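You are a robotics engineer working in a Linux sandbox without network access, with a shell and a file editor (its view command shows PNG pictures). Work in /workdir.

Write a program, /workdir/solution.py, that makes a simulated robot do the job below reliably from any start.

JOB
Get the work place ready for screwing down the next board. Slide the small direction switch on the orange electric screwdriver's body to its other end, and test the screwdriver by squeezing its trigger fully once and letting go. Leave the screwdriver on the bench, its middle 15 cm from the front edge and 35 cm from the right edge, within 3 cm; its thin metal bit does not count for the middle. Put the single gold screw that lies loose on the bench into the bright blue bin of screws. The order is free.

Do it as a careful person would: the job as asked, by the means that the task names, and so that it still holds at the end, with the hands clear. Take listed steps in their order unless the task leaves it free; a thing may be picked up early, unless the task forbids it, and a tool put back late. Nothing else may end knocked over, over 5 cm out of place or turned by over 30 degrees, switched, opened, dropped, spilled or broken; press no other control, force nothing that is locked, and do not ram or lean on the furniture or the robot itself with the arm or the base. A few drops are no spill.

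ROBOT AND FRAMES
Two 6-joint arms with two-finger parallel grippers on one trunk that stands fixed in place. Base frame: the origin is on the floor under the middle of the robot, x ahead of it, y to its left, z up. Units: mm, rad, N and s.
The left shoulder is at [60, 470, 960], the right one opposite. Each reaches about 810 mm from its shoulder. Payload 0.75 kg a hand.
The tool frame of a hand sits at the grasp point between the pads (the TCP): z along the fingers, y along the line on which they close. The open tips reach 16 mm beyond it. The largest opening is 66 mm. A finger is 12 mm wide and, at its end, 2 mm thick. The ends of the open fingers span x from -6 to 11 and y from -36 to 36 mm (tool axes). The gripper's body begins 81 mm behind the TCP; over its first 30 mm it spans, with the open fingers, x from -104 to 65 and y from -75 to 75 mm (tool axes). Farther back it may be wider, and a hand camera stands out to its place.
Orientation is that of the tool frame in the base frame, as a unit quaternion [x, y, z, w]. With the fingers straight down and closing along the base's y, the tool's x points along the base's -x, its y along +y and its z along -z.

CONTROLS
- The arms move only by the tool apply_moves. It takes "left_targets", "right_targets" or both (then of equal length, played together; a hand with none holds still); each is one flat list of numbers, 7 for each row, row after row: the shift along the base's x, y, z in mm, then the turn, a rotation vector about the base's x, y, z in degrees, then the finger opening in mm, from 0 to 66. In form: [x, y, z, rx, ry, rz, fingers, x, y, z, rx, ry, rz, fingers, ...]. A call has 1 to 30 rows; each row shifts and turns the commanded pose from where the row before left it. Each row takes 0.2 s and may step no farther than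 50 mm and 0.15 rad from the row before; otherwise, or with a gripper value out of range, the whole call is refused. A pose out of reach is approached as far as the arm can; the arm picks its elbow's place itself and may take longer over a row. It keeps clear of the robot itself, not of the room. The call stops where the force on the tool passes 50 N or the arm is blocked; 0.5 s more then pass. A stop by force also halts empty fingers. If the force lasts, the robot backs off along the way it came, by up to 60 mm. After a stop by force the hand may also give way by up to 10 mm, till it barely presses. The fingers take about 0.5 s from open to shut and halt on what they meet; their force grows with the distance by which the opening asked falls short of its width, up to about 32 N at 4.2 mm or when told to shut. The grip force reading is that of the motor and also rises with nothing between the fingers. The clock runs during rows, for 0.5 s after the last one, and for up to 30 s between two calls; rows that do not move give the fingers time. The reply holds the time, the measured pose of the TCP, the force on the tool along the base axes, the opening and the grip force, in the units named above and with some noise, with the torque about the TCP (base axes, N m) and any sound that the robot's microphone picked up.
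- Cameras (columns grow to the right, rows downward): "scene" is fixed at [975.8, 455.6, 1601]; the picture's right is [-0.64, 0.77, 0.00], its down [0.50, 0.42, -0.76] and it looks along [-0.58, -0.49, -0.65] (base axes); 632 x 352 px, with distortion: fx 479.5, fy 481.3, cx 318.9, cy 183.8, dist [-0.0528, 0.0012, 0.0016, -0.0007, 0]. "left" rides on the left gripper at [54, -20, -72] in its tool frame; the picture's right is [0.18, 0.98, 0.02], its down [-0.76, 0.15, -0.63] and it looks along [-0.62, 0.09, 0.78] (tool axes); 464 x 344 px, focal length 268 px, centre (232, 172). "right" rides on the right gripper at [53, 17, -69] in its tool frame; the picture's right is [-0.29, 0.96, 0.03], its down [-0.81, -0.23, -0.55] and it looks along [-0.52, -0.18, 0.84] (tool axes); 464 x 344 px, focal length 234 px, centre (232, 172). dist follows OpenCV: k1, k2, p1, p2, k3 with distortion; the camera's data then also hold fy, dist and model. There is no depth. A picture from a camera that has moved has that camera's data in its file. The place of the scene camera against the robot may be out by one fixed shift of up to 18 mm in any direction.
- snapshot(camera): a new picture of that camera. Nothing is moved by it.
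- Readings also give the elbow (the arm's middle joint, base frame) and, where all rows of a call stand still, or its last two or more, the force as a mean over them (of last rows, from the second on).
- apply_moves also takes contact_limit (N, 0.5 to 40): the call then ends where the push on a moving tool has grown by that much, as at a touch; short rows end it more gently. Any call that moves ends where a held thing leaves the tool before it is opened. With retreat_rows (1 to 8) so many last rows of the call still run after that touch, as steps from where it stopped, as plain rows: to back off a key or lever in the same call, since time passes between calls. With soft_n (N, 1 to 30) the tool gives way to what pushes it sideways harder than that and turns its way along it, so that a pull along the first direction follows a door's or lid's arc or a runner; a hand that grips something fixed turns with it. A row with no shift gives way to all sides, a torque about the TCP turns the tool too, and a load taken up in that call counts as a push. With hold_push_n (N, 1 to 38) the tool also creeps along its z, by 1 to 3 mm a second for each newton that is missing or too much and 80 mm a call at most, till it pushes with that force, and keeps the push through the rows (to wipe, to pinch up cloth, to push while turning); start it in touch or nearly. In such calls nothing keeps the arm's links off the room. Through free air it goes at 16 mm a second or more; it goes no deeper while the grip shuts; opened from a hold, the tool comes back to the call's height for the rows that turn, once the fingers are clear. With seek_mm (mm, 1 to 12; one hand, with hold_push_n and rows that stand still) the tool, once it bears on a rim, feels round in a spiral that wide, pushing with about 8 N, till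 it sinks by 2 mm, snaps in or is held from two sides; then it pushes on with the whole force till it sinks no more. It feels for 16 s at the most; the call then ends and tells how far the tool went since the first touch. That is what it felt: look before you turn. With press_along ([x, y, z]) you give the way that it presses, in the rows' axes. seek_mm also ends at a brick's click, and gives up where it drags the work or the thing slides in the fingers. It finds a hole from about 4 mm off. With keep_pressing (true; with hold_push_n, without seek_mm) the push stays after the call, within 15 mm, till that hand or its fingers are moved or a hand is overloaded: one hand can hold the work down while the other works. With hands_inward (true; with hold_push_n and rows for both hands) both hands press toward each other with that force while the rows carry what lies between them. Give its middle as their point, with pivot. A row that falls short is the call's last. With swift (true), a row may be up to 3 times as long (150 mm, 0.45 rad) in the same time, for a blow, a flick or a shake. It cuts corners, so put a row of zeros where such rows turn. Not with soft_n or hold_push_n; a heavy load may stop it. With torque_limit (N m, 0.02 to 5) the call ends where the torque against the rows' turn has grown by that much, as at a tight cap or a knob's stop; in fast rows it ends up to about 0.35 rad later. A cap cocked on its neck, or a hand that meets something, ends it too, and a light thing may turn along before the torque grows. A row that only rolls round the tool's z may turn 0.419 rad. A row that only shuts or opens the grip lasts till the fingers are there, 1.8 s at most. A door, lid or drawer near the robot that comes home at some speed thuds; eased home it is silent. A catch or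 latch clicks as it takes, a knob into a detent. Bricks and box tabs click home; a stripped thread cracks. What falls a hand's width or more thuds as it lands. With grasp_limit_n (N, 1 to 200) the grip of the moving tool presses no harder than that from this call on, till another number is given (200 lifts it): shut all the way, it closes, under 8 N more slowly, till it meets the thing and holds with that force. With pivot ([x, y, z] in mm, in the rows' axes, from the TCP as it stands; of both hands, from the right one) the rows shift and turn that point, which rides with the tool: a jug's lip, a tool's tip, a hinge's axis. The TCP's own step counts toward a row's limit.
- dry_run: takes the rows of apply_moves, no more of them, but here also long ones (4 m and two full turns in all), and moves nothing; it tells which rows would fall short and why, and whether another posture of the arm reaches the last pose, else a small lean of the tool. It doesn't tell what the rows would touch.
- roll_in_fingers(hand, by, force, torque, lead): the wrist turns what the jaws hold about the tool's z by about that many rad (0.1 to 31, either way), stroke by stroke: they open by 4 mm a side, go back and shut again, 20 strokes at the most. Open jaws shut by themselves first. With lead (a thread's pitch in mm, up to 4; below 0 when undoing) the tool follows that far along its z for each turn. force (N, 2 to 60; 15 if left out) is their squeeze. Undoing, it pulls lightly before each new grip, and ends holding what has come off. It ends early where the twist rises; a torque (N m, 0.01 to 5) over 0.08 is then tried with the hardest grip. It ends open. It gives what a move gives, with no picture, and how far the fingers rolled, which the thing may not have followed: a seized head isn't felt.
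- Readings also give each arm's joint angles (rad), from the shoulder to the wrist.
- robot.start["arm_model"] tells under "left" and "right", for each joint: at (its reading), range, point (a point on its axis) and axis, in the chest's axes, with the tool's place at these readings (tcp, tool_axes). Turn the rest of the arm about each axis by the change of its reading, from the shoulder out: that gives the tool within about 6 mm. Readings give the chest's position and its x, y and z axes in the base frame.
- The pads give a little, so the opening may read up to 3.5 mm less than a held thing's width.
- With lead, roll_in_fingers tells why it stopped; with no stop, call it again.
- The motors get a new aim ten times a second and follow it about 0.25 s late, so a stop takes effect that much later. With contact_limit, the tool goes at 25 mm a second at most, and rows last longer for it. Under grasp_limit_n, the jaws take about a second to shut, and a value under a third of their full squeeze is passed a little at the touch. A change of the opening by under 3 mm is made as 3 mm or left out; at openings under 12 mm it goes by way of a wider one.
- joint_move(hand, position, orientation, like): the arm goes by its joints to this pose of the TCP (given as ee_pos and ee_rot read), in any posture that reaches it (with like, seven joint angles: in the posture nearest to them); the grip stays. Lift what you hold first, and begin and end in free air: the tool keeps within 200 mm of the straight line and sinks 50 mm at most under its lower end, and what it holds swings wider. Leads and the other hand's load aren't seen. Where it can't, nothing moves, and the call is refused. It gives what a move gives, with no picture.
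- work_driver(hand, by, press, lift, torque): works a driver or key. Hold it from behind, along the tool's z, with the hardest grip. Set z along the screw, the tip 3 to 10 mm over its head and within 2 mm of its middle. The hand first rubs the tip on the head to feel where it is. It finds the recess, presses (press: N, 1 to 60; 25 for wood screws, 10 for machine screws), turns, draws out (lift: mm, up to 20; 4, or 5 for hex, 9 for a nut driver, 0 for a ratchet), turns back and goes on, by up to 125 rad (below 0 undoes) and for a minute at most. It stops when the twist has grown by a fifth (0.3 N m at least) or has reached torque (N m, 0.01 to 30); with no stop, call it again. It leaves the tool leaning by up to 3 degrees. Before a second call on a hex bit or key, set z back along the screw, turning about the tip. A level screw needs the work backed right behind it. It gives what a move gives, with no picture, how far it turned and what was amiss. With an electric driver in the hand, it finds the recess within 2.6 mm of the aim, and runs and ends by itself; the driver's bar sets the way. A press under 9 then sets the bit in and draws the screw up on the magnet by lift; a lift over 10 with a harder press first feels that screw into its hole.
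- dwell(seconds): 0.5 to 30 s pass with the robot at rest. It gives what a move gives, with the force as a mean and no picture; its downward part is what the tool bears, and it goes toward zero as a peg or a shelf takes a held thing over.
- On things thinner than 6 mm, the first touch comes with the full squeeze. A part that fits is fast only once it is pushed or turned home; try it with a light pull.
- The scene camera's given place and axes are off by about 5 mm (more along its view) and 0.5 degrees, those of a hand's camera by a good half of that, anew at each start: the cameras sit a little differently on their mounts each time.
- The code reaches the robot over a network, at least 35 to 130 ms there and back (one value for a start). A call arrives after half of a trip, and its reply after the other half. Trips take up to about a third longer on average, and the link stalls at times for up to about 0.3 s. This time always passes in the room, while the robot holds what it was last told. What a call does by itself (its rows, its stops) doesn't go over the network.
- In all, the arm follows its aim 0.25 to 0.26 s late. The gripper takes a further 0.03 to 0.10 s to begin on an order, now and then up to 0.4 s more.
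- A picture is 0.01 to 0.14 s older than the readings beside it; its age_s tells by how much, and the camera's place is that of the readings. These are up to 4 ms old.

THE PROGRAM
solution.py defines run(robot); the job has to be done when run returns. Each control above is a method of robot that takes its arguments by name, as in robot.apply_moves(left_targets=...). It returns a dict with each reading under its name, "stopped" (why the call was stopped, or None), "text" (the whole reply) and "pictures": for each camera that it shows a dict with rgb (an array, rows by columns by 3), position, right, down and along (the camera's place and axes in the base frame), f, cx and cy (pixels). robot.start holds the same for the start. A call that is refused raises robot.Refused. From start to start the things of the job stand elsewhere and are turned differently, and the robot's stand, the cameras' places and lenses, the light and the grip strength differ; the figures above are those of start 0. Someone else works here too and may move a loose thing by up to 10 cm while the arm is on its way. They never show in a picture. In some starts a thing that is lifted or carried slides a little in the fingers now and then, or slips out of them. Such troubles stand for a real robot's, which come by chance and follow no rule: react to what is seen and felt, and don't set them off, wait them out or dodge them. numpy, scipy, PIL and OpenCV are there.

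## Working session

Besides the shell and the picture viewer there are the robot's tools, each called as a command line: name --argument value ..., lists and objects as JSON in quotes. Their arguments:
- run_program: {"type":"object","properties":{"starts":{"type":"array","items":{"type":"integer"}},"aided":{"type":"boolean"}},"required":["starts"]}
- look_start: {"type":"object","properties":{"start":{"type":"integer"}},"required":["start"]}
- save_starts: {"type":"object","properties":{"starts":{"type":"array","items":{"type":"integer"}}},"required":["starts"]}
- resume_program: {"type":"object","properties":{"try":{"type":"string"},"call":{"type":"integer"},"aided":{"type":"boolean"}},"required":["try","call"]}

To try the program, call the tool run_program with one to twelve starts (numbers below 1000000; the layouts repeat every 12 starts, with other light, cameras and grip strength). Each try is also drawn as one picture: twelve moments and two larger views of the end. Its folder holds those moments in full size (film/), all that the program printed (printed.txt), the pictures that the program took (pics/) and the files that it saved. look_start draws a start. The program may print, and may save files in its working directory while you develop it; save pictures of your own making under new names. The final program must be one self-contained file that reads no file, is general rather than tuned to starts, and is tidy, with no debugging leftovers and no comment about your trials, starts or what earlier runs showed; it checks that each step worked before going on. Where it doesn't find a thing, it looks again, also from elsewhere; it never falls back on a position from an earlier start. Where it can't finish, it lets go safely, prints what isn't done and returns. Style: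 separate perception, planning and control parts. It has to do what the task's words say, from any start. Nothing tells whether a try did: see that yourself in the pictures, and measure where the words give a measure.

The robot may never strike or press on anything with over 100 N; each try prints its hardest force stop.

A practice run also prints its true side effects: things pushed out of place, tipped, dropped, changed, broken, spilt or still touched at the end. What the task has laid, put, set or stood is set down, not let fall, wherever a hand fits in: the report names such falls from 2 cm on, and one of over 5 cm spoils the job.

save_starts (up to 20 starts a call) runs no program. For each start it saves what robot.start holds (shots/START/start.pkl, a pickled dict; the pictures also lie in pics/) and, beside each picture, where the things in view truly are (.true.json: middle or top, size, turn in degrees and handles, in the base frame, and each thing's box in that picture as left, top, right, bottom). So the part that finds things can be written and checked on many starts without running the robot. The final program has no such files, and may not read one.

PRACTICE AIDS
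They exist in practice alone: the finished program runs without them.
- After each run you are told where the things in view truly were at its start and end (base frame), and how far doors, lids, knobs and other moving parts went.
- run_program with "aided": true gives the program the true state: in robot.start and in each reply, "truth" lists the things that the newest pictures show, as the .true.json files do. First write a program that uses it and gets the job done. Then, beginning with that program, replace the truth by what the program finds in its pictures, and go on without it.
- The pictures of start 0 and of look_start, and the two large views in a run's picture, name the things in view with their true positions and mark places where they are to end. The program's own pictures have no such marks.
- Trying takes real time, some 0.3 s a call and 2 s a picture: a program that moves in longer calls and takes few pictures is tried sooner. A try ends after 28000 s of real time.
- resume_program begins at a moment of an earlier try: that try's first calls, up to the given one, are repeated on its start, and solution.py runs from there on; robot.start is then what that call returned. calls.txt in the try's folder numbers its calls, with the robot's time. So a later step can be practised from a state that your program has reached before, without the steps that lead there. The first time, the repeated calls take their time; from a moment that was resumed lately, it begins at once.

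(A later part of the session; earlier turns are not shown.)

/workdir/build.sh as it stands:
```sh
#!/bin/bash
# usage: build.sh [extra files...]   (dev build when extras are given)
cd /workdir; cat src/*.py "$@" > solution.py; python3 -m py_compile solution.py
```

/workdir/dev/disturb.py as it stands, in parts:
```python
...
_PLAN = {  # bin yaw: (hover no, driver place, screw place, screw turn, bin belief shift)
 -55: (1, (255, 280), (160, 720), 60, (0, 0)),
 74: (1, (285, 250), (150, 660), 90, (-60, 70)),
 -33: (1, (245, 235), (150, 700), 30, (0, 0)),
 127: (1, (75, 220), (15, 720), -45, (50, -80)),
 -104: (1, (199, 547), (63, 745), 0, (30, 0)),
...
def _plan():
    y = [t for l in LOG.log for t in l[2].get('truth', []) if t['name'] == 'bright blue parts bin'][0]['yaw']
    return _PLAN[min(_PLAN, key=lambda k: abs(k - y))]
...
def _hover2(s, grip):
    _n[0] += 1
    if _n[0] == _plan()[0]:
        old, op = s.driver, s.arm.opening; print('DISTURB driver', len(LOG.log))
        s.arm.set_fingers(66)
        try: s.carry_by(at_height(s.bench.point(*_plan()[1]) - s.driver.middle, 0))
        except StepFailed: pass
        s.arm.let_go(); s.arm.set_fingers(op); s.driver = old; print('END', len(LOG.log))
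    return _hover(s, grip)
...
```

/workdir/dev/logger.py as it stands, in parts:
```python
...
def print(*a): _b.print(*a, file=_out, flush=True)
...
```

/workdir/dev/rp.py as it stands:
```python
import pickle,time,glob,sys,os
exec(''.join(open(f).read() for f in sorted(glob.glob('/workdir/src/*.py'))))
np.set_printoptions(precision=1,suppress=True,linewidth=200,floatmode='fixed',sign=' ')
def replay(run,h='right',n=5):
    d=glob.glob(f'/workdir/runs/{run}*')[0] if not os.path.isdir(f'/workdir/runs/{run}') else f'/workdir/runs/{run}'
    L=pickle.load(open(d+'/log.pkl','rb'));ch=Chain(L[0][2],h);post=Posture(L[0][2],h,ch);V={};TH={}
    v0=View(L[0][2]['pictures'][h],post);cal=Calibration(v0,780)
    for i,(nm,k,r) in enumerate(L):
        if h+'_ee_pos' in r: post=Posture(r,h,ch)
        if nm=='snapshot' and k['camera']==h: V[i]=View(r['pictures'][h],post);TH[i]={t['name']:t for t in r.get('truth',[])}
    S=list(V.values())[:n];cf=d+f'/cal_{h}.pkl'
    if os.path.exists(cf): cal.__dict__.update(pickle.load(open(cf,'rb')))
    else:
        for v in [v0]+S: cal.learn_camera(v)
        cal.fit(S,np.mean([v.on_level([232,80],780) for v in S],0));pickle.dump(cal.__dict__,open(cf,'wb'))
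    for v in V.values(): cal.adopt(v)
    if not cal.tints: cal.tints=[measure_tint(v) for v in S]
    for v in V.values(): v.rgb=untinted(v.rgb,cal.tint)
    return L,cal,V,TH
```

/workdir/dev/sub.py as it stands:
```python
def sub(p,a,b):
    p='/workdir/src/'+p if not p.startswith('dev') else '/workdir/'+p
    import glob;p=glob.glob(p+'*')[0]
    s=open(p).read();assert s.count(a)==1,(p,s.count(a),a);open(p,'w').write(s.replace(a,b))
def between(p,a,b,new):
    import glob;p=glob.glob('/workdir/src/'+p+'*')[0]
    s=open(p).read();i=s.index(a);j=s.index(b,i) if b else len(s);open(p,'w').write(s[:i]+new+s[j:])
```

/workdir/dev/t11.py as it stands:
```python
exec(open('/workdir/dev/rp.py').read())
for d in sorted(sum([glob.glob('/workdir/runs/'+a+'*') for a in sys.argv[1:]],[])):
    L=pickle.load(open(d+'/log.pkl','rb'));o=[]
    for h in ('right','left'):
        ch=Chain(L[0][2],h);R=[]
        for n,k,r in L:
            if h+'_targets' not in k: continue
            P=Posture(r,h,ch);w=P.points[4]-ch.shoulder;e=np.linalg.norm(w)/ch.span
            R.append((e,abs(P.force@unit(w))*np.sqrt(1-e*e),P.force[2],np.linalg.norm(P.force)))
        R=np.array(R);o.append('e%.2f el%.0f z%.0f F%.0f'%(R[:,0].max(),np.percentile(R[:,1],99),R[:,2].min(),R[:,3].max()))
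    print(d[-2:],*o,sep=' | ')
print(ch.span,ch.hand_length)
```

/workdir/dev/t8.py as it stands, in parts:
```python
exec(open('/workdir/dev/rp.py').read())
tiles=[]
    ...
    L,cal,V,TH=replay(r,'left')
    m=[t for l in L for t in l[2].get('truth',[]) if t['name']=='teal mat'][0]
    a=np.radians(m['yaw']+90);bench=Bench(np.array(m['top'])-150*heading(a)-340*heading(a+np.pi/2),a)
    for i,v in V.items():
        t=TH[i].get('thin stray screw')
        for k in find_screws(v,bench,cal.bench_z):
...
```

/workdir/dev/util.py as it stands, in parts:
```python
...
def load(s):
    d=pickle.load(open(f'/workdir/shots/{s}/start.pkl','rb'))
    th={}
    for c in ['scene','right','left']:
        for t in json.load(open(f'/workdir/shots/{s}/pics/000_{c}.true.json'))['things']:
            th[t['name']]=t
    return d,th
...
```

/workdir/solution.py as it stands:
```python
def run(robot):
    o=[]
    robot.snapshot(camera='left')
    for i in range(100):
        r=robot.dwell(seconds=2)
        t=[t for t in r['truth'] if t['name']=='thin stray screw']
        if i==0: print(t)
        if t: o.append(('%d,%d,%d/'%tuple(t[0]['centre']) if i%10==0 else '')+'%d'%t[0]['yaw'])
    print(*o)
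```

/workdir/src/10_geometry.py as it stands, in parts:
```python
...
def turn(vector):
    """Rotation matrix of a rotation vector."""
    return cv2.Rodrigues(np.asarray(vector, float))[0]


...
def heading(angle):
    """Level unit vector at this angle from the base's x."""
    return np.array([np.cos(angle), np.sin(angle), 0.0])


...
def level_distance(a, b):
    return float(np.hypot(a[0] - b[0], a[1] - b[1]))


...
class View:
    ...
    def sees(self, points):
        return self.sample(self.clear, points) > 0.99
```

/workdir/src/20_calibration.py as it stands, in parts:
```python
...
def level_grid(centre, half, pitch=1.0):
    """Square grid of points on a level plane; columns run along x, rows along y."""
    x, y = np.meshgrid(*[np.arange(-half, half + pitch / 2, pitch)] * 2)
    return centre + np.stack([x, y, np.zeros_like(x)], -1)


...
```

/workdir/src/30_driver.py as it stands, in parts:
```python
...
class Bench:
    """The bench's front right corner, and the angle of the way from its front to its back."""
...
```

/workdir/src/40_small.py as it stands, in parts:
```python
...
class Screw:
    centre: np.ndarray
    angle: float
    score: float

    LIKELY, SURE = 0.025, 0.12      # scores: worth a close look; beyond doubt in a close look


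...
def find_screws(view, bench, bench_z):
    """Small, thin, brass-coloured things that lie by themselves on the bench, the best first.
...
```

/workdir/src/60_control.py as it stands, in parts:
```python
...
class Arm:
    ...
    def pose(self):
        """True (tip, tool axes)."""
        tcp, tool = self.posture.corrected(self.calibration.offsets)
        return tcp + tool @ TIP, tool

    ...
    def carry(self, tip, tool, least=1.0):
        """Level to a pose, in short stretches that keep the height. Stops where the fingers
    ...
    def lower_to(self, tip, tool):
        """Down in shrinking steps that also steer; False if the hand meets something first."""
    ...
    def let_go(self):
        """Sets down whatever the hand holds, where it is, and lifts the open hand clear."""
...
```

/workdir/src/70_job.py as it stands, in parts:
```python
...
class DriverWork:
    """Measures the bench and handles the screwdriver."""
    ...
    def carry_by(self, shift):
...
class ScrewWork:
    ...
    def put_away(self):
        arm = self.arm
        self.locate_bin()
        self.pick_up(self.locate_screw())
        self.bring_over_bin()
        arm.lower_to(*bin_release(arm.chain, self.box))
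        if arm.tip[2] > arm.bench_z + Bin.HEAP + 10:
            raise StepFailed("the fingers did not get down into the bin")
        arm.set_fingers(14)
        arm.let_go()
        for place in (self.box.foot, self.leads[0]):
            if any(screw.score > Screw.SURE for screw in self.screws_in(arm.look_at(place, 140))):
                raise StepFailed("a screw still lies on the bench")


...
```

View /workdir/pics/a.png

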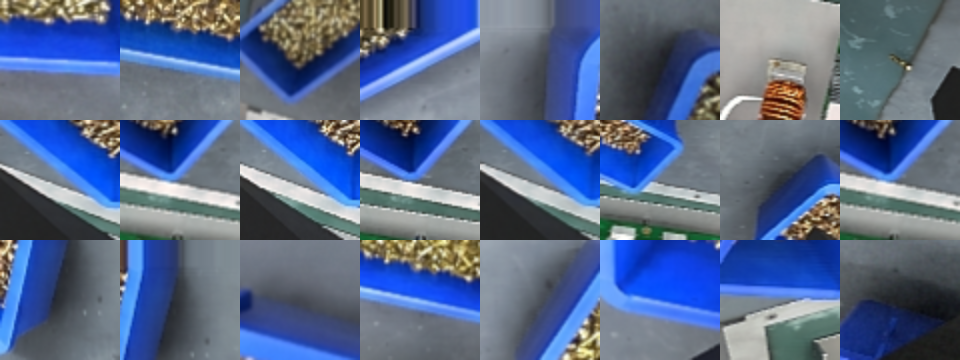

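```bash
cd /workdir && python3 - <<'E'
exec(open('dev/sub.py').read())
between('40',"        ground = cv2.medianBlur","        self.salience =",'''        shade = cv2.GaussianBlur(np.log(image + 15), (0, 0), 1.0)
        change = shade - np.log(cv2.medianBlur(np.uint8(image), 25) + np.float32(15))
        yellow = np.float32([0.5, 0.5, -1])
        self.brass = np.minimum(change @ yellow, shade @ yellow + 0.1)
''')
E
cat > dev/t15.py <<'E'
exec(open('/workdir/dev/rp.py').read())
T={0:[],1:[]};F={0:[],1:[]};miss=[]
for r in sorted(sum([glob.glob('/workdir/runs/'+a+'*') for a in sys.argv[1:]],[])):
    r=os.path.basename(r)
    L,cal,V,TH=replay(r,'left')
    m=[t for l in L for t in l[2].get('truth',[]) if t['name']=='teal mat'][0]
    a=np.radians(m['yaw']+90);bench=Bench(np.array(m['top'])-150*heading(a)-340*heading(a+np.pi/2),a)
    for i,v in V.items():
        t=TH[i].get('thin stray screw');got=False
        if t and t['centre'][2]>m['top'][2]+8: held=t;t=None
        for k in find_screws(v,bench,cal.bench_z):
            c=int(np.linalg.norm(v.place-k.centre)<245)
            if t and level_distance(k.centre,t['centre'])<32 and not got: T[c].append(int(100*k.score));got=True
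            elif k.score>0.025 and level_distance(k.centre,[60,470])<720: F[c].append((int(100*k.score),r[-2:],i))
        if t and not got and np.linalg.norm(v.place-t['centre'])<245 and v.sees(level_grid(np.array(t['centre']),25)).all(): miss.append((r[-2:],i))
for c in (0,1): print('close' if c else 'far','true',len(T[c]),sorted(T[c])[:14],'false',len(F[c]),sorted(F[c])[-7:])
print('missed',miss)
E
python3 dev/t15.py 012 013 014 015
```

```text
far true 93 [4, 4, 4, 5, 5, 5, 6, 6, 7, 7, 7, 8, 9, 9] false 324 [(7, '63', 339), (7, '69', 161), (7, 't6', 125), (7, 't6', 125), (8, '48', 121), (10, '68', 231), (25, '63', 344)]
close true 94 [10, 11, 11, 13, 13, 15, 15, 15, 17, 17, 19, 20, 21, 22] false 187 [(5, '69', 228), (5, 't1', 164), (5, 't3', 156), (5, 't3', 156), (5, 't6', 149), (5, 't7', 145), (6, '47', 137)]
missed []
```

```bash
cd /workdir && python3 - <<'E'
exec(open('dev/sub.py').read())
sub('40',"LIKELY, SURE = 0.025, 0.12 ","LIKELY, SURE = 0.03, 0.1   ")
sub('70',"for place in (self.box.foot, self.leads[0]):","for place in (self.leads[0], self.box.foot):")
E
cat > dev/t14.py <<'E'
import pickle,glob,sys,numpy as np,os
for d in sorted(sum([glob.glob('/workdir/runs/'+a+'*') for a in sys.argv[1:]],[])):
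    L=pickle.load(open(d+'/log.pkl','rb'));T={};o=[];nxt=0;clock=0;last=None
    rel=max(i for i,l in enumerate(L) if l[1].get('left_targets',[1])[-1]==0);t0=L[rel][2]['clock']
    for i,l in enumerate(L):
        N={t['name']:t for t in l[2].get('truth',[])};T.update(N);clock=l[2].get('clock',clock)
        if i>=rel and 'thin stray screw' in N:
            s=N['thin stray screw'];e=np.array(s['centre'])-T['bright blue parts bin']['centre']+[0,0,23];c='%d,%d,%d/%d'%(*e,s['yaw'])
            if c!=last: moved=clock-t0
            if clock-t0>=nxt: o.append(f'{clock-t0:.0f}s:{c}');nxt=1 if nxt==0 else 15 if nxt==1 else nxt+35
            last=c;end=clock-t0
    print(d[-2:],*o,'last move %.0f of %.0f'%(moved,end))
E
./build.sh dev/logger.py && python3 -c "import solution" && rm -f o.txt
```

```text
(no output)
```

run_program --starts '[60,63,68,70,73,74,76,81]' --aided true

```text
start 60: the program ran to its end; ended at 283 s after 226 calls; force stops 0; side effects: none; picture: runs/019_start60/film.png
truly, at the start (base frame, mm): screwdriver trigger middle [585.0, -261.0, 804.0], turned to -0.0 degrees (shut 0.0, open 6.0); electric screwdriver middle [560.0, -306.0, 804.0], turned -93.0 degrees; teal mat top [542.0, -291.0, 782.0], turned -93.0 degrees; bright blue parts bin middle [474.0, 282.0, 805.0], turned -55.0 degrees; screwdriver bit middle [566.0, -164.0, 804.0], turned to -0.0 degrees (shut 0.0, open 360.0); torque ring middle [563.0, -205.0, 804.0], turned to -0.0 degrees (shut -60.0, open 60.0)
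truly, at the end (base frame, mm): screwdriver trigger middle [563.0, -233.0, 804.0], turned to -0.0 degrees (shut 0.0, open 6.0); electric screwdriver middle [541.0, -280.0, 804.0], turned -90.0 degrees; teal mat top [542.0, -291.0, 782.0], turned -93.0 degrees; thin stray screw middle [478.0, 277.0, 805.0], turned -68.0 degrees; bright blue parts bin middle [474.0, 282.0, 805.0], turned -55.0 degrees; torque ring middle [537.0, -179.0, 804.0], turned to -0.0 degrees (shut -60.0, open 60.0); screwdriver bit middle [537.0, -138.0, 804.0], turned to -11024.7 degrees (shut 0.0, open 360.0)
truly, parts that move: screwdriver trigger turns from 0 (shut) to 6 (open) degrees: -0 at the start, -0 to 6 on the way, -0 at the end; screwdriver bit turns from 0 (shut) to 360 (open) degrees: -0 at the start, -11024.7 to -0 on the way, -11024.7 at the end; torque ring turns from -60 (shut) to 60 (open) degrees: -0 at the start, -0 to -0 on the way, -0 at the end; direction switch slides from 0 (shut) to 9 (open) mm: 0 at the start, 0 to 9 on the way, 9 at the end; air screwdriver bit turns from 0 (shut) to 360 (open) degrees: 0 at the start, 0 to 0 on the way, 0 at the end

start 63: the program ran to its end; ended at 256 s after 206 calls; force stops 0; side effects: none; picture: runs/019_start63/film.png
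truly, at the start (base frame, mm): screwdriver trigger middle [607.0, -270.0, 796.0], turned to -0.0 degrees (shut 0.0, open 6.0); electric screwdriver middle [589.0, -318.0, 796.0], turned -86.0 degrees; teal mat top [547.0, -245.0, 774.0], turned -86.0 degrees; bright blue parts bin middle [590.0, 284.0, 797.0], turned 74.0 degrees; torque ring middle [578.0, -218.0, 796.0], turned to -0.0 degrees (shut -60.0, open 60.0); screwdriver bit middle [575.0, -176.0, 796.0], turned to -0.0 degrees (shut 0.0, open 360.0)
truly, at the end (base frame, mm): screwdriver trigger middle [567.0, -186.0, 796.0], turned to -0.0 degrees (shut 0.0, open 6.0); electric screwdriver middle [549.0, -234.0, 796.0], turned -85.0 degrees; thin stray screw middle [591.0, 278.0, 797.0], turned -68.0 degrees; bright blue parts bin middle [590.0, 284.0, 797.0], turned 74.0 degrees; torque ring middle [537.0, -134.0, 796.0], turned to 0.0 degrees (shut -60.0, open 60.0); screwdriver bit middle [534.0, -93.0, 796.0], turned to -10941.7 degrees (shut 0.0, open 360.0)
truly, parts that move: screwdriver trigger turns from 0 (shut) to 6 (open) degrees: -0 at the start, -0 to 6 on the way, -0 at the end; torque ring turns from -60 (shut) to 60 (open) degrees: -0 at the start, -0 to -0 on the way, 0 at the end; screwdriver bit turns from 0 (shut) to 360 (open) degrees: -0 at the start, -10941.7 to -0 on the way, -10941.7 at the end; direction switch slides from 0 (shut) to 9 (open) mm: 0 at the start, 0 to 9 on the way, 9 at the end; air screwdriver bit turns from 0 (shut) to 360 (open) degrees: 0 at the start, 0 to 0 on the way, 0 at the end

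start 68: the program ran to its end; ended at 233 s after 177 calls; force stops 0; side effects: none; picture: runs/019_start68/film.png
truly, at the start (base frame, mm): direction switch middle [443.0, -149.0, 819.0], slid to 0.0 (shut 0.0, open 9.0); screwdriver trigger middle [467.0, -105.0, 795.0], turned to -0.0 degrees (shut 0.0, open 6.0); electric screwdriver middle [446.0, -153.0, 795.0], turned -88.0 degrees; teal mat top [400.0, -262.0, 773.0], turned -88.0 degrees; thin stray screw middle [301.0, 106.0, 775.0], turned -88.0 degrees; bright blue parts bin middle [299.0, 211.0, 796.0], turned -104.0 degrees; screwdriver bit middle [438.0, -10.0, 795.0], turned to -0.0 degrees (shut 0.0, open 360.0); torque ring middle [440.0, -52.0, 795.0], turned to -0.0 degrees (shut -60.0, open 60.0); air screwdriver bit middle [692.0, 119.0, 781.0], turned to 0.0 degrees (shut 0.0, open 360.0)
truly, at the end (base frame, mm): direction switch middle [397.0, -257.0, 819.0], slid to 9.0 (shut 0.0, open 9.0); screwdriver trigger middle [418.0, -203.0, 795.0], turned to -0.0 degrees (shut 0.0, open 6.0); electric screwdriver middle [400.0, -251.0, 795.0], turned -86.0 degrees; teal mat top [400.0, -262.0, 773.0], turned -88.0 degrees; thin stray screw middle [301.0, 205.0, 797.0], turned 100.0 degrees; bright blue parts bin middle [299.0, 211.0, 796.0], turned -104.0 degrees; torque ring middle [390.0, -151.0, 795.0], turned to -0.0 degrees (shut -60.0, open 60.0); screwdriver bit middle [387.0, -110.0, 795.0], turned to -13780.7 degrees (shut 0.0, open 360.0); power board middle [678.0, 346.0, 812.0], turned -85.0 degrees; screwdriver cord middle [698.0, -489.0, 778.0]
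truly, parts that move: direction switch slides from 0 (shut) to 9 (open) mm: 0 at the start, 0 to 9 on the way, 9 at the end; screwdriver trigger turns from 0 (shut) to 6 (open) degrees: -0 at the start, -0 to 6 on the way, -0 at the end; screwdriver bit turns from 0 (shut) to 360 (open) degrees: -0 at the start, -13780.7 to -0 on the way, -13780.7 at the end; torque ring turns from -60 (shut) to 60 (open) degrees: -0 at the start, -0 to -0 on the way, -0 at the end; air screwdriver bit turns from 0 (shut) to 360 (open) degrees: 0 at the start, 0 to 0 on the way, 0 at the end; air screwdriver lever turns from 0 (shut) to 6 (open) degrees: -0 at the start, -0 to -0 on the way, -0 at the end

start 70: the program ran to its end; ended at 235 s after 193 calls; force stops 0; side effects: none; picture: runs/019_start70/film.png
truly, at the start (base frame, mm): screwdriver trigger middle [542.0, -248.0, 805.0], turned to -0.0 degrees (shut 0.0, open 6.0); electric screwdriver middle [524.0, -297.0, 805.0], turned -85.0 degrees; teal mat top [481.0, -313.0, 784.0], turned -85.0 degrees; thin stray screw middle [363.0, 50.0, 786.0], turned -85.0 degrees; bright blue parts bin middle [406.0, 242.0, 806.0], turned -72.0 degrees; screwdriver bit middle [508.0, -155.0, 805.0], turned to -0.0 degrees (shut 0.0, open 360.0); torque ring middle [512.0, -196.0, 805.0], turned to -0.0 degrees (shut -60.0, open 60.0)
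truly, at the end (base frame, mm): screwdriver trigger middle [497.0, -254.0, 805.0], turned to -0.0 degrees (shut 0.0, open 6.0); electric screwdriver middle [481.0, -304.0, 805.0], turned -83.0 degrees; teal mat top [481.0, -313.0, 784.0], turned -85.0 degrees; thin stray screw middle [402.0, 240.0, 807.0], turned -25.0 degrees; bright blue parts bin middle [406.0, 242.0, 806.0], turned -72.0 degrees; torque ring middle [465.0, -204.0, 805.0], turned to 0.0 degrees (shut -60.0, open 60.0); screwdriver bit middle [461.0, -163.0, 805.0], turned to -12395.1 degrees (shut 0.0, open 360.0)
truly, parts that move: screwdriver trigger turns from 0 (shut) to 6 (open) degrees: -0 at the start, -0 to 6 on the way, -0 at the end; screwdriver bit turns from 0 (shut) to 360 (open) degrees: -0 at the start, -12395.1 to -0 on the way, -12395.1 at the end; torque ring turns from -60 (shut) to 60 (open) degrees: -0 at the start, -0 to -0 on the way, 0 at the end; direction switch slides from 0 (shut) to 9 (open) mm: 0 at the start, 0 to 9 on the way, 9 at the end; air screwdriver bit turns from 0 (shut) to 360 (open) degrees: 0 at the start, 0 to 0 on the way, 0 at the end

start 73: the program ran to its end; ended at 235 s after 177 calls; force stops 0; side effects: none; picture: runs/019_start73/film.png
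truly, at the start (base frame, mm): direction switch middle [368.0, -399.0, 824.0], slid to 0.0 (shut 0.0, open 9.0); screwdriver trigger middle [396.0, -358.0, 800.0], turned to -0.0 degrees (shut 0.0, open 6.0); electric screwdriver middle [371.0, -403.0, 800.0], turned -94.0 degrees; teal mat top [358.0, -318.0, 778.0], turned -94.0 degrees; bright blue parts bin middle [440.0, 155.0, 801.0], turned 127.0 degrees; torque ring middle [374.0, -302.0, 800.0], turned to -0.0 degrees (shut -60.0, open 60.0); screwdriver bit middle [377.0, -261.0, 800.0], turned to -0.0 degrees (shut 0.0, open 360.0); board screw middle [623.0, 344.0, 787.0], turned -91.0 degrees; dark blue parts bin middle [670.0, 643.0, 798.0], turned -95.0 degrees; power board middle [694.0, 260.0, 818.0], turned -91.0 degrees
truly, at the end (base frame, mm): direction switch middle [357.0, -312.0, 824.0], slid to 9.0 (shut 0.0, open 9.0); screwdriver trigger middle [384.0, -261.0, 800.0], turned to -0.0 degrees (shut 0.0, open 6.0); electric screwdriver middle [360.0, -307.0, 800.0], turned -92.0 degrees; teal mat top [358.0, -318.0, 778.0], turned -94.0 degrees; thin stray screw middle [430.0, 163.0, 802.0], turned -36.0 degrees; bright blue parts bin middle [440.0, 155.0, 801.0], turned 127.0 degrees; torque ring middle [361.0, -206.0, 800.0], turned to 0.0 degrees (shut -60.0, open 60.0); screwdriver bit middle [363.0, -165.0, 800.0], turned to -14876.4 degrees (shut 0.0, open 360.0); board screw middle [623.0, 344.0, 787.0], turned -91.0 degrees; screwdriver cord middle [641.0, -570.0, 784.0]; power board middle [694.0, 260.0, 818.0], turned -91.0 degrees
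truly, parts that move: direction switch slides from 0 (shut) to 9 (open) mm: 0 at the start, 0 to 9 on the way, 9 at the end; screwdriver trigger turns from 0 (shut) to 6 (open) degrees: -0 at the start, -0 to 6 on the way, -0 at the end; torque ring turns from -60 (shut) to 60 (open) degrees: -0 at the start, -0 to -0 on the way, 0 at the end; screwdriver bit turns from 0 (shut) to 360 (open) degrees: -0 at the start, -14876.4 to -0 on the way, -14876.4 at the end; air screwdriver bit turns from 0 (shut) to 360 (open) degrees: 0 at the start, 0 to 0 on the way, 0 at the end; air screwdriver lever turns from 0 (shut) to 6 (open) degrees: -0 at the start, -0 to -0 on the way, -0 at the end

start 74: the program ran to its end; ended at 251 s after 193 calls; force stops 0; side effects: none; picture: runs/019_start74/film.png
truly, at the start (base frame, mm): screwdriver trigger middle [528.0, -270.0, 805.0], turned to -0.0 degrees (shut 0.0, open 6.0); electric screwdriver middle [502.0, -316.0, 805.0], turned -94.0 degrees; teal mat top [487.0, -248.0, 783.0], turned -94.0 degrees; bright blue parts bin middle [538.0, 333.0, 806.0], turned -75.0 degrees; screwdriver bit middle [509.0, -173.0, 805.0], turned to -0.0 degrees (shut 0.0, open 360.0); torque ring middle [506.0, -215.0, 805.0], turned to 0.0 degrees (shut -60.0, open 60.0)
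truly, at the end (base frame, mm): screwdriver trigger middle [509.0, -193.0, 805.0], turned to -0.0 degrees (shut 0.0, open 6.0); electric screwdriver middle [486.0, -239.0, 805.0], turned -92.0 degrees; teal mat top [487.0, -248.0, 783.0], turned -94.0 degrees; thin stray screw middle [534.0, 337.0, 807.0], turned -72.0 degrees; bright blue parts bin middle [538.0, 333.0, 806.0], turned -75.0 degrees; torque ring middle [486.0, -138.0, 805.0], turned to 0.0 degrees (shut -60.0, open 60.0); screwdriver bit middle [488.0, -97.0, 805.0], turned to -11082.8 degrees (shut 0.0, open 360.0)
truly, parts that move: screwdriver trigger turns from 0 (shut) to 6 (open) degrees: -0 at the start, -0 to 6 on the way, -0 at the end; screwdriver bit turns from 0 (shut) to 360 (open) degrees: -0 at the start, -11082.8 to -0 on the way, -11082.8 at the end; torque ring turns from -60 (shut) to 60 (open) degrees: 0 at the start, 0 to 0 on the way, 0 at the end; direction switch slides from 0 (shut) to 9 (open) mm: 0 at the start, 0 to 9 on the way, 9 at the end; air screwdriver bit turns from 0 (shut) to 360 (open) degrees: 0 at the start, 0 to 0 on the way, 0 at the end

start 76: the program ran to its end; ended at 254 s after 191 calls; force stops 0; side effects: none; picture: runs/019_start76/film.png
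truly, at the start (base frame, mm): direction switch middle [512.0, -247.0, 819.0], slid to 0.0 (shut 0.0, open 9.0); screwdriver trigger middle [536.0, -203.0, 795.0], turned to -0.0 degrees (shut 0.0, open 6.0); electric screwdriver middle [515.0, -250.0, 795.0], turned -89.0 degrees; teal mat top [497.0, -230.0, 773.0], turned -89.0 degrees; bright blue parts bin middle [429.0, 285.0, 796.0], turned -59.0 degrees; torque ring middle [510.0, -149.0, 795.0], turned to -0.0 degrees (shut -60.0, open 60.0); screwdriver bit middle [509.0, -108.0, 795.0], turned to 0.0 degrees (shut 0.0, open 360.0)
truly, at the end (base frame, mm): direction switch middle [492.0, -225.0, 819.0], slid to 9.0 (shut 0.0, open 9.0); screwdriver trigger middle [514.0, -172.0, 795.0], turned to -0.0 degrees (shut 0.0, open 6.0); electric screwdriver middle [495.0, -220.0, 795.0], turned -87.0 degrees; teal mat top [497.0, -230.0, 773.0], turned -89.0 degrees; thin stray screw middle [423.0, 287.0, 797.0], turned -63.0 degrees; bright blue parts bin middle [429.0, 285.0, 796.0], turned -59.0 degrees; torque ring middle [486.0, -120.0, 795.0], turned to -0.0 degrees (shut -60.0, open 60.0)
truly, parts that move: direction switch slides from 0 (shut) to 9 (open) mm: 0 at the start, 0 to 9 on the way, 9 at the end; screwdriver trigger turns from 0 (shut) to 6 (open) degrees: -0 at the start, -0 to 6 on the way, -0 at the end; torque ring turns from -60 (shut) to 60 (open) degrees: -0 at the start, -0 to -0 on the way, -0 at the end; screwdriver bit turns from 0 (shut) to 360 (open) degrees: 0 at the start, -14644 to 0 on the way, -14644 at the end; air screwdriver bit turns from 0 (shut) to 360 (open) degrees: 0 at the start, 0 to 0 on the way, 0 at the end

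start 81: the program ran to its end; ended at 245 s after 181 calls; force stops 0; side effects: none; picture: runs/019_start81/film.png
truly, at the start (base frame, mm): direction switch middle [440.0, -389.0, 817.0], slid to 0.0 (shut 0.0, open 9.0); screwdriver trigger middle [466.0, -347.0, 792.0], turned to -0.0 degrees (shut 0.0, open 6.0); electric screwdriver middle [443.0, -394.0, 792.0], turned -91.0 degrees; teal mat top [393.0, -307.0, 770.0], turned -91.0 degrees; thin stray screw middle [315.0, 66.0, 773.0], turned -91.0 degrees; bright blue parts bin middle [456.0, 68.0, 793.0], turned -33.0 degrees; torque ring middle [442.0, -292.0, 792.0], turned to 0.0 degrees (shut -60.0, open 60.0); screwdriver bit middle [443.0, -251.0, 792.0], turned to -0.0 degrees (shut 0.0, open 360.0)
truly, at the end (base frame, mm): direction switch middle [392.0, -304.0, 817.0], slid to 9.0 (shut 0.0, open 9.0); screwdriver trigger middle [418.0, -252.0, 792.0], turned to -0.0 degrees (shut 0.0, open 6.0); electric screwdriver middle [396.0, -299.0, 792.0], turned -90.0 degrees; teal mat top [393.0, -307.0, 770.0], turned -91.0 degrees; thin stray screw middle [453.0, 58.0, 793.0], turned 6.0 degrees; bright blue parts bin middle [456.0, 68.0, 793.0], turned -33.0 degrees; torque ring middle [392.0, -198.0, 792.0], turned to -0.0 degrees (shut -60.0, open 60.0); screwdriver bit middle [392.0, -156.0, 792.0], turned to -11937.8 degrees (shut 0.0, open 360.0); power board middle [705.0, 284.0, 810.0], turned -88.0 degrees
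truly, parts that move: direction switch slides from 0 (shut) to 9 (open) mm: 0 at the start, 0 to 9 on the way, 9 at the end; screwdriver trigger turns from 0 (shut) to 6 (open) degrees: -0 at the start, -0 to 6 on the way, -0 at the end; torque ring turns from -60 (shut) to 60 (open) degrees: 0 at the start, 0 to 0 on the way, -0 at the end; screwdriver bit turns from 0 (shut) to 360 (open) degrees: -0 at the start, -11937.8 to -0 on the way, -11937.8 at the end; air screwdriver bit turns from 0 (shut) to 360 (open) degrees: 0 at the start, 0 to 0 on the way, 0 at the end; air screwdriver lever turns from 0 (shut) to 6 (open) degrees: -0 at the start, -0 to -0 on the way, -0 at the end
```

```bash
cd /workdir && python3 dev/ev.py 019; python3 dev/t14.py 019; python3 dev/t11.py 019; cp -r src backup/src_019
```

```text
019_start60 calls 227 Fmax 32 drv -2,+1 dz -3,-3 screw [4, -5, 23] trig 38.4 clicks 2 DONE
     STOP 117 stopped in row 3 (right hand): the held thing left the tool; the commanded pose is now the measured o
     trouble 117 the screwdriver slipped in the fingers
019_start63 calls 207 Fmax 33 drv +3,+1 dz +2,+2 screw [1, -6, 23] trig 39.1 clicks 2 DONE
019_start68 calls 178 Fmax 28 drv +0,+1 dz -2,-1 screw [2, -6, 24] trig 39.4 clicks 2 DONE
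019_start70 calls 194 Fmax 28 drv +1,-1 dz -2,-6 screw [-4, -2, 24] trig 39.8 clicks 2 DONE
019_start73 calls 178 Fmax 31 drv +1,+1 dz -1,+2 screw [-10, 8, 24] trig 39.8 clicks 2 DONE
019_start74 calls 194 Fmax 29 drv -2,-1 dz -1,+3 screw [-4, 4, 24] trig 39.0 clicks 2 DONE
019_start76 calls 192 Fmax 28 drv -2,+0 dz +1,-6 screw [-6, 2, 24] trig 39.7 clicks 2 DONE
019_start81 calls 182 Fmax 28 drv +3,-2 dz -1,-4 screw [-3, -10, 23] trig 39.9 clicks 2 DONE
60 0s:-2,-3,28/-55 3s:1,-5,24/-53 16s:2,-5,24/-62 53s:2,-5,23/-65 87s:3,-5,23/-68 121s:4,-5,23/-67 156s:4,-5,23/-69 last move 172 of 172
63 0s:-3,0,30/-80 3s:0,-6,23/-61 16s:1,-6,23/-68 51s:1,-6,23/-68 85s:1,-6,23/-68 121s:1,-6,23/-68 156s:1,-6,23/-68 last move 26 of 159
68 0s:-1,0,28/-95 3s:0,-1,26/-83 18s:0,-3,25/-53 51s:0,-3,25/-55 86s:1,-5,24/70 121s:2,-6,24/78 last move 140 of 140
70 0s:1,0,28/-58 2s:-4,-2,24/-46 17s:-4,-2,24/-25 50s:-4,-2,24/-25 86s:-4,-2,24/-25 120s:-4,-2,24/-25 last move 17 of 137
73 0s:-1,0,32/-47 2s:-8,7,25/-35 16s:-10,8,24/-36 51s:-10,8,24/-36 85s:-10,8,24/-36 121s:-10,8,24/-36 last move 14 of 137
74 0s:-3,-1,28/-63 2s:-6,3,25/-85 16s:-6,3,24/-76 51s:-4,4,24/-72 86s:-4,4,24/-72 120s:-4,4,24/-72 last move 32 of 139
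76 0s:-1,-1,28/-53 3s:-6,2,25/-72 16s:-6,2,24/-65 50s:-6,2,24/-63 85s:-6,2,24/-63 124s:-6,2,24/-63 last move 72 of 153
81 0s:3,2,28/172 3s:-4,-7,23/5 17s:-4,-8,23/7 51s:-3,-10,23/6 85s:-3,-10,23/6 121s:-3,-10,23/6 last move 28 of 145
60 | e0.93 el12 z-16 F31 | e0.94 el14 z-10 F32
63 | e0.95 el14 z-16 F33 | e0.94 el11 z-10 F29
68 | e0.92 el12 z-16 F26 | e0.92 el11 z-11 F23
70 | e0.91 el12 z-16 F27 | e0.92 el13 z-10 F28
73 | e0.85 el16 z-18 F31 | e0.94 el12 z-9 F23
74 | e0.92 el12 z-17 F29 | e0.94 el13 z-10 F27
76 | e0.92 el13 z-17 F28 | e0.90 el11 z-9 F23
81 | e0.91 el12 z-17 F28 | e0.93 el11 z-9 F26
605.8313271770999 215.7289413182667
```

```bash
cd /workdir && cat runs/011_start2/o.txt | cut -c1-120; sed -n '196p;235p;$p' runs/011_start2/calls.txt; python3 - <<'E'
import pickle,numpy as np
for r,a,st in (('011_start2',196,4),('015_start68',349,1),('013_start44',168,1),('019_start68',120,6)):
    L=pickle.load(open(f'/workdir/runs/{r}/log.pkl','rb'));o=[]
    for i,l in list(enumerate(L))[a::st]:
        for t in l[2].get('truth',[]):
            if t['name']=='thin stray screw': o.append('%.0fs:%d/%s'%(l[2].get('clock',0),t['yaw'],t.get('tilt')))
    print(r,*o)
E
```

```text
right [ 0.   0.1 -0.   2.8 -0.9 -2.5 -0.4 -0.2 -0.1] 780.3154410110826
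place 16 None 4.375
TEXT 75 heard: click
switch_over 50 None -4.375
TEXT 99 heard: click
test_trigger 83 None -4.625
left [-0.   0.3 -0.5  1.2 -0.2  0.7  0.1 -0.3 -0. ] 783.3679936302966 4
trouble 191 the bin was no longer where it had been seen
trouble 232 no loose screw is to be seen on the bench
trouble 265 no loose screw is to be seen on the bench
screw 118 no loose screw is to be seen on the bench
place 267 None (np.float64(147.2331824483939), np.float64(351.219325178226))
196 240.1 s apply_moves
235 296.5 s apply_moves
269 346.6 s apply_moves
011_start2 240s:-74/90 246s:-54/164 252s:-57/163
015_start68 445s:152/124 448s:-110/88 449s:-104/87 451s:-100/86 453s:-97/86 454s:-93/86 0s:-93/86 456s:-87/86 0s:-86/86 459s:-56/86 462s:-25/80 0s:-20/71 464s:-16/57
013_start44 212s:-65/81 213s:-59/80 215s:-44/82 217s:-13/78 218s:-8/79 0s:-8/79 220s:-11/79 0s:-11/79 223s:7/81 226s:28/80 0s:13/71 228s:22/72
019_start68 162s:72/89 168s:71/89 174s:70/89 180s:75/94 187s:74/93 196s:78/94 0s:77/94 0s:75/93 216s:82/94 226s:112/95
```

```bash
cd /workdir && python3 - <<'E'
exec(open('dev/sub.py').read())
sub('dev/disturb',"        try: s.carry_by(","""        a = {-75: 30, -59: -30, -91: 40, -72: -25}.get(min(_PLAN, key=lambda k: _PLAN[k] != _plan()), 0)
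        s.arm.carry = lambda tip, tool, least: Arm.carry(s.arm, tip, turn(UP * np.radians(a)) @ tool, least)
        s.arm.lower_to = lambda tip, tool: Arm.lower_to(s.arm, tip, s.arm.pose[1] if s.arm.holding else tool)
        try: s.carry_by(""")
sub('dev/disturb',"        s.arm.let_go(); s.arm.set","        del s.arm.carry, s.arm.lower_to\n        s.arm.let_go(); s.arm.set")
open('dev/disturb.py','a').write('''
_sw = DriverWork.switch_over; _m = [0]
def _sw2(s):
    _sw(s)
    if not _m[0]:
        _m[0] = 1; print('BACK', len(LOG.log)); s.first_knob = None; _sw(s)
DriverWork.switch_over = _sw2
''')
E
./build.sh dev/logger.py dev/disturb.py
```

```text
(no output)
```

run_program --starts '[63,68,86,88,90,94]' --aided true

```text
start 63: the program ran to its end; ended at 1565 s after 1320 calls; force stops 6, the hardest at 50 N; side effects: none; picture: runs/020_start63/film.png
truly, at the start (base frame, mm): screwdriver trigger middle [607.0, -270.0, 796.0], turned to -0.0 degrees (shut 0.0, open 6.0); electric screwdriver middle [589.0, -318.0, 796.0], turned -86.0 degrees; teal mat top [547.0, -245.0, 774.0], turned -86.0 degrees; bright blue parts bin middle [590.0, 284.0, 797.0], turned 74.0 degrees; torque ring middle [578.0, -218.0, 796.0], turned to -0.0 degrees (shut -60.0, open 60.0); screwdriver bit middle [575.0, -176.0, 796.0], turned to -0.0 degrees (shut 0.0, open 360.0)
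truly, at the end (base frame, mm): screwdriver trigger middle [577.0, -189.0, 796.0], turned to -0.0 degrees (shut 0.0, open 6.0); electric screwdriver middle [552.0, -234.0, 796.0], turned -94.0 degrees; thin stray screw middle [591.0, 280.0, 796.0], turned -89.0 degrees; bright blue parts bin middle [590.0, 284.0, 797.0], turned 74.0 degrees; torque ring middle [556.0, -133.0, 796.0], turned to -0.0 degrees (shut -60.0, open 60.0)
truly, parts that move: screwdriver trigger turns from 0 (shut) to 6 (open) degrees: -0 at the start, -0 to 6 on the way, -0 at the end; torque ring turns from -60 (shut) to 60 (open) degrees: -0 at the start, -0 to -0 on the way, -0 at the end; screwdriver bit turns from 0 (shut) to 360 (open) degrees: -0 at the start, -0 to 10601.4 on the way, 10601.4 at the end; direction switch slides from 0 (shut) to 9 (open) mm: 0 at the start, 0 to 9 on the way, 0 at the end; air screwdriver bit turns from 0 (shut) to 360 (open) degrees: 0 at the start, 0 to 0 on the way, 0 at the end

start 68: the program ran to its end; ended at 416 s after 328 calls; force stops 0; side effects: none; picture: runs/020_start68/film.png
truly, at the start (base frame, mm): direction switch middle [443.0, -149.0, 819.0], slid to 0.0 (shut 0.0, open 9.0); screwdriver trigger middle [467.0, -105.0, 795.0], turned to -0.0 degrees (shut 0.0, open 6.0); electric screwdriver middle [446.0, -153.0, 795.0], turned -88.0 degrees; teal mat top [400.0, -262.0, 773.0], turned -88.0 degrees; thin stray screw middle [301.0, 106.0, 775.0], turned -88.0 degrees; bright blue parts bin middle [299.0, 211.0, 796.0], turned -104.0 degrees; screwdriver bit middle [438.0, -10.0, 795.0], turned to -0.0 degrees (shut 0.0, open 360.0); torque ring middle [440.0, -52.0, 795.0], turned to -0.0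 degrees (shut -60.0, open 60.0); air screwdriver bit middle [692.0, 119.0, 781.0], turned to 0.0 degrees (shut 0.0, open 360.0)
truly, at the end (base frame, mm): direction switch middle [397.0, -249.0, 819.0], slid to 0.0 (shut 0.0, open 9.0); screwdriver trigger middle [420.0, -204.0, 795.0], turned to -0.0 degrees (shut 0.0, open 6.0); electric screwdriver middle [401.0, -252.0, 795.0], turned -87.0 degrees; teal mat top [400.0, -262.0, 773.0], turned -88.0 degrees; thin stray screw middle [299.0, 231.0, 795.0], turned 104.0 degrees; bright blue parts bin middle [299.0, 227.0, 796.0], turned -104.0 degrees; torque ring middle [392.0, -152.0, 795.0], turned to -0.0 degrees (shut -60.0, open 60.0); screwdriver bit middle [389.0, -110.0, 795.0], turned to 13647.9 degrees (shut 0.0, open 360.0); power board middle [678.0, 346.0, 812.0], turned -85.0 degrees; screwdriver cord middle [702.0, -483.0, 778.0]
truly, parts that move: direction switch slides from 0 (shut) to 9 (open) mm: 0 at the start, 0 to 9 on the way, 0 at the end; screwdriver trigger turns from 0 (shut) to 6 (open) degrees: -0 at the start, -0 to 6 on the way, -0 at the end; screwdriver bit turns from 0 (shut) to 360 (open) degrees: -0 at the start, -0 to 13647.9 on the way, 13647.9 at the end; torque ring turns from -60 (shut) to 60 (open) degrees: -0 at the start, -0 to -0 on the way, -0 at the end; air screwdriver bit turns from 0 (shut) to 360 (open) degrees: 0 at the start, 0 to 0 on the way, 0 at the end

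start 86: the program ran to its end; ended at 508 s after 390 calls; force stops 0; side effects: none; picture: runs/020_start86/film.png
truly, at the start (base frame, mm): screwdriver trigger middle [528.0, -270.0, 805.0], turned to -0.0 degrees (shut 0.0, open 6.0); electric screwdriver middle [502.0, -316.0, 805.0], turned -94.0 degrees; teal mat top [487.0, -248.0, 783.0], turned -94.0 degrees; bright blue parts bin middle [538.0, 332.0, 806.0], turned -75.0 degrees; torque ring middle [506.0, -215.0, 805.0], turned to 0.0 degrees (shut -60.0, open 60.0); screwdriver bit middle [509.0, -174.0, 805.0], turned to -0.0 degrees (shut 0.0, open 360.0)
truly, at the end (base frame, mm): screwdriver trigger middle [488.0, -185.0, 805.0], turned to -0.0 degrees (shut 0.0, open 6.0); electric screwdriver middle [489.0, -236.0, 805.0], turned -64.0 degrees; teal mat top [487.0, -248.0, 783.0], turned -94.0 degrees; thin stray screw middle [533.0, 332.0, 807.0], turned -67.0 degrees; bright blue parts bin middle [538.0, 332.0, 806.0], turned -75.0 degrees; torque ring middle [442.0, -147.0, 805.0], turned to -0.0 degrees (shut -60.0, open 60.0); screwdriver bit middle [423.0, -110.0, 805.0], turned to 10211.2 degrees (shut 0.0, open 360.0)
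truly, parts that move: screwdriver trigger turns from 0 (shut) to 6 (open) degrees: -0 at the start, -0 to 6 on the way, -0 at the end; torque ring turns from -60 (shut) to 60 (open) degrees: 0 at the start, 0 to 0 on the way, -0 at the end; screwdriver bit turns from 0 (shut) to 360 (open) degrees: -0 at the start, -0 to 10211.2 on the way, 10211.2 at the end; direction switch slides from 0 (shut) to 9 (open) mm: 0 at the start, 0 to 9 on the way, 0 at the end; air screwdriver bit turns from 0 (shut) to 360 (open) degrees: 0 at the start, 0 to 0 on the way, 0 at the end

start 88: the program ran to its end; ended at 747 s after 624 calls; force stops 5, the hardest at 52 N; side effects: none; picture: runs/020_start88/film.png
truly, at the start (base frame, mm): direction switch middle [512.0, -246.0, 819.0], slid to 0.0 (shut 0.0, open 9.0); screwdriver trigger middle [536.0, -203.0, 795.0], turned to -0.0 degrees (shut 0.0, open 6.0); electric screwdriver middle [515.0, -250.0, 795.0], turned -89.0 degrees; teal mat top [497.0, -230.0, 773.0], turned -89.0 degrees; thin stray screw middle [404.0, 140.0, 775.0], turned -89.0 degrees; bright blue parts bin middle [429.0, 285.0, 796.0], turned -59.0 degrees; torque ring middle [510.0, -149.0, 795.0], turned to -0.0 degrees (shut -60.0, open 60.0); screwdriver bit middle [509.0, -108.0, 795.0], turned to 0.0 degrees (shut 0.0, open 360.0)
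truly, at the end (base frame, mm): screwdriver trigger middle [542.0, -188.0, 795.0], turned to -0.0 degrees (shut 0.0, open 6.0); electric screwdriver middle [501.0, -220.0, 795.0], turned -117.0 degrees; teal mat top [497.0, -230.0, 773.0], turned -89.0 degrees; thin stray screw middle [426.0, 289.0, 795.0], turned 123.0 degrees; bright blue parts bin middle [429.0, 285.0, 796.0], turned -59.0 degrees; torque ring middle [544.0, -128.0, 795.0], turned to 0.0 degrees (shut -60.0, open 60.0)
truly, parts that move: direction switch slides from 0 (shut) to 9 (open) mm: 0 at the start, 0 to 9 on the way, 0 at the end; screwdriver trigger turns from 0 (shut) to 6 (open) degrees: -0 at the start, -0 to 6 on the way, -0 at the end; torque ring turns from -60 (shut) to 60 (open) degrees: -0 at the start, -0 to -0 on the way, 0 at the end; screwdriver bit turns from 0 (shut) to 360 (open) degrees: 0 at the start, 0 to 14810 on the way, 14810 at the end; air screwdriver bit turns from 0 (shut) to 360 (open) degrees: 0 at the start, 0 to 0 on the way, 0 at the end

start 90: the program ran to its end; ended at 454 s after 364 calls; force stops 0; side effects: none; picture: runs/020_start90/film.png
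truly, at the start (base frame, mm): direction switch middle [428.0, -127.0, 828.0], slid to 0.0 (shut 0.0, open 9.0); screwdriver trigger middle [453.0, -83.0, 803.0], turned to -0.0 degrees (shut 0.0, open 6.0); electric screwdriver middle [432.0, -131.0, 803.0], turned -89.0 degrees; teal mat top [405.0, -196.0, 781.0], turned -89.0 degrees; thin stray screw middle [311.0, 173.0, 784.0], turned -89.0 degrees; bright blue parts bin middle [386.0, 379.0, 804.0], turned -91.0 degrees; torque ring middle [426.0, -30.0, 803.0], turned to -0.0 degrees (shut -60.0, open 60.0); screwdriver bit middle [425.0, 12.0, 803.0], turned to -0.0 degrees (shut 0.0, open 360.0)
truly, at the end (base frame, mm): direction switch middle [396.0, -185.0, 828.0], slid to 0.0 (shut 0.0, open 9.0); screwdriver trigger middle [386.0, -136.0, 803.0], turned to -0.0 degrees (shut 0.0, open 6.0); electric screwdriver middle [401.0, -186.0, 803.0], turned -48.0 degrees; teal mat top [405.0, -196.0, 781.0], turned -89.0 degrees; thin stray screw middle [389.0, 389.0, 806.0], turned -45.0 degrees; bright blue parts bin middle [386.0, 379.0, 804.0], turned -91.0 degrees; torque ring middle [332.0, -112.0, 803.0], turned to -0.0 degrees (shut -60.0, open 60.0); screwdriver bit middle [304.0, -82.0, 803.0], turned to 10999.8 degrees (shut 0.0, open 360.0); power board middle [691.0, 408.0, 821.0], turned -86.0 degrees; aluminium chassis plate middle [712.0, 385.0, 829.0], turned -86.0 degrees
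truly, parts that move: direction switch slides from 0 (shut) to 9 (open) mm: 0 at the start, 0 to 9 on the way, 0 at the end; screwdriver trigger turns from 0 (shut) to 6 (open) degrees: -0 at the start, -0 to 6 on the way, -0 at the end; torque ring turns from -60 (shut) to 60 (open) degrees: -0 at the start, -0 to -0 on the way, -0 at the end; screwdriver bit turns from 0 (shut) to 360 (open) degrees: -0 at the start, -0 to 10999.8 on the way, 10999.8 at the end; air screwdriver bit turns from 0 (shut) to 360 (open) degrees: 0 at the start, 0 to 0 on the way, 0 at the end; air screwdriver lever turns from 0 (shut) to 6 (open) degrees: -0 at the start, -0 to -0 on the way, -0 at the end

start 94: the program ran to its end; ended at 496 s after 401 calls; force stops 0; side effects: none; picture: runs/020_start94/film.png
truly, at the start (base frame, mm): direction switch middle [521.0, -293.0, 830.0], slid to 0.0 (shut 0.0, open 9.0); screwdriver trigger middle [542.0, -248.0, 805.0], turned to -0.0 degrees (shut 0.0, open 6.0); electric screwdriver middle [524.0, -297.0, 805.0], turned -85.0 degrees; teal mat top [481.0, -313.0, 784.0], turned -85.0 degrees; bright blue parts bin middle [406.0, 242.0, 806.0], turned -72.0 degrees; screwdriver bit middle [508.0, -155.0, 805.0], turned to -0.0 degrees (shut 0.0, open 360.0); torque ring middle [512.0, -197.0, 805.0], turned to -0.0 degrees (shut -60.0, open 60.0)
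truly, at the end (base frame, mm): screwdriver trigger middle [506.0, -260.0, 805.0], turned to -0.0 degrees (shut 0.0, open 6.0); electric screwdriver middle [478.0, -304.0, 805.0], turned -97.0 degrees; teal mat top [481.0, -313.0, 784.0], turned -85.0 degrees; thin stray screw middle [402.0, 241.0, 808.0], turned 121.0 degrees; bright blue parts bin middle [406.0, 242.0, 806.0], turned -72.0 degrees; torque ring middle [487.0, -204.0, 805.0], turned to 0.0 degrees (shut -60.0, open 60.0); screwdriver bit middle [491.0, -163.0, 805.0], turned to 13581.4 degrees (shut 0.0, open 360.0)
truly, parts that move: direction switch slides from 0 (shut) to 9 (open) mm: 0 at the start, 0 to 9 on the way, 0 at the end; screwdriver trigger turns from 0 (shut) to 6 (open) degrees: -0 at the start, -0 to 6 on the way, -0 at the end; screwdriver bit turns from 0 (shut) to 360 (open) degrees: -0 at the start, -0.1 to 13581.4 on the way, 13581.4 at the end; torque ring turns from -60 (shut) to 60 (open) degrees: -0 at the start, -0 to -0 on the way, 0 at the end; air screwdriver bit turns from 0 (shut) to 360 (open) degrees: 0 at the start, 0 to 0 on the way, 0 at the end
```

```bash
cd /workdir && python3 dev/ev.py 020 22 | sed 's/was no longer where it had been seen/gone/' | grep -v "END\|DISTURB"; python3 dev/t11.py 020
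```

```text
020_start63 calls 1321 Fmax 50 drv +6,+1 dz +1,-1 screw [1, -4, 22] trig 39.1 clicks 3 DONE
     trouble 101 the screw gone
     trouble 123 the screw gone
     trouble 153 the fingers missed the screw
     trouble 276 the screwdriver gone
     STOP 309 stopped in row 2 (right hand): the force on the tool passed its limit at 50 N (the readings are from 
     trouble 309 the right hand met something on its way
     STOP 341 stopped in row 2 (right hand): the held thing left the tool; the commanded pose is now the measured o
     trouble 341 the screwdriver slipped in the fingers
     STOP 369 stopped in row 2 (right hand): the force on the tool passed its limit at 50 N (the readings are from 
     trouble 369 the right hand met something on its way
     STOP 402 stopped in row 2 (right hand): the force on the tool passed its limit at 50 N (the readings are from 
     STOP 408 stopped in row 2 (right hand): the force on the tool passed its limit at 50 N (the readings are from 
     BACK 483
     trouble 629 the switch did not go over
     trouble 776 the switch did not go over
     trouble 925 the switch did not go over
     trouble 1078 the switch did not go over
     STOP 1176 stopped in row 4 (right hand): the force on the tool passed its limit at 50 N (the readings are from
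020_start68 calls 329 Fmax 40 drv +1,-0 dz +1,-1 screw [0, 4, 22] trig 39.1 clicks 3 DONE
     trouble 184 the screwdriver gone
     BACK 270
     STOP 298 stopped in row 3 (right hand): the held thing left the tool; the commanded pose is now the measured o
020_start86 calls 391 Fmax 28 drv +1,+2 dz -3,-1 screw [-5, 0, 24] trig 39.4 clicks 3 DONE
     trouble 89 the screw gone
     trouble 244 the screwdriver gone
     BACK 288
020_start88 calls 625 Fmax 47 drv +4,-0 dz +1,-0 screw [-3, 4, 22] trig 39.8 clicks 4 DONE
     trouble 87 the screw gone
     BACK 230
     trouble 271 the screwdriver gone
     STOP 316 stopped in row 2 (right hand): the force on the tool passed its limit at 50 N (the readings are from 
     STOP 366 stopped in row 5 (right hand): the force on the tool passed its limit at 50 N (the readings are from 
     STOP 416 stopped in row 2 (right hand): the force on the tool passed its limit at 50 N (the readings are from 
     trouble 426 the switch did not go over
     STOP 501 stopped in row 3 (right hand): the force on the tool passed its limit at 52 N (the readings are from 
     STOP 552 stopped in row 2 (right hand): the force on the tool passed its limit at 50 N (the readings are from 
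020_start90 calls 365 Fmax 30 drv -4,+0 dz -2,+4 screw [3, 10, 25] trig 39.6 clicks 3 DONE
     trouble 92 the screw gone
     trouble 218 the screwdriver gone
     BACK 303
020_start94 calls 402 Fmax 33 drv -2,-1 dz -2,-4 screw [-4, -1, 25] trig 38.9 clicks 3 DONE
     trouble 96 the screw gone
     trouble 230 the screwdriver slipped in the fingers
     trouble 246 the screwdriver gone
     BACK 292
63 | e1.00 el14 z-28 F49 | e0.96 el11 z-10 F31
68 | e0.96 el13 z-15 F40 | e0.92 el13 z-11 F28
86 | e0.92 el12 z-18 F27 | e0.93 el13 z-10 F27
88 | e0.94 el15 z-16 F51 | e0.92 el11 z-9 F23
90 | e0.92 el13 z-17 F29 | e0.89 el12 z-10 F23
94 | e0.91 el12 z-17 F33 | e0.93 el13 z-10 F28
605.8502054462609 215.7282654018993
```

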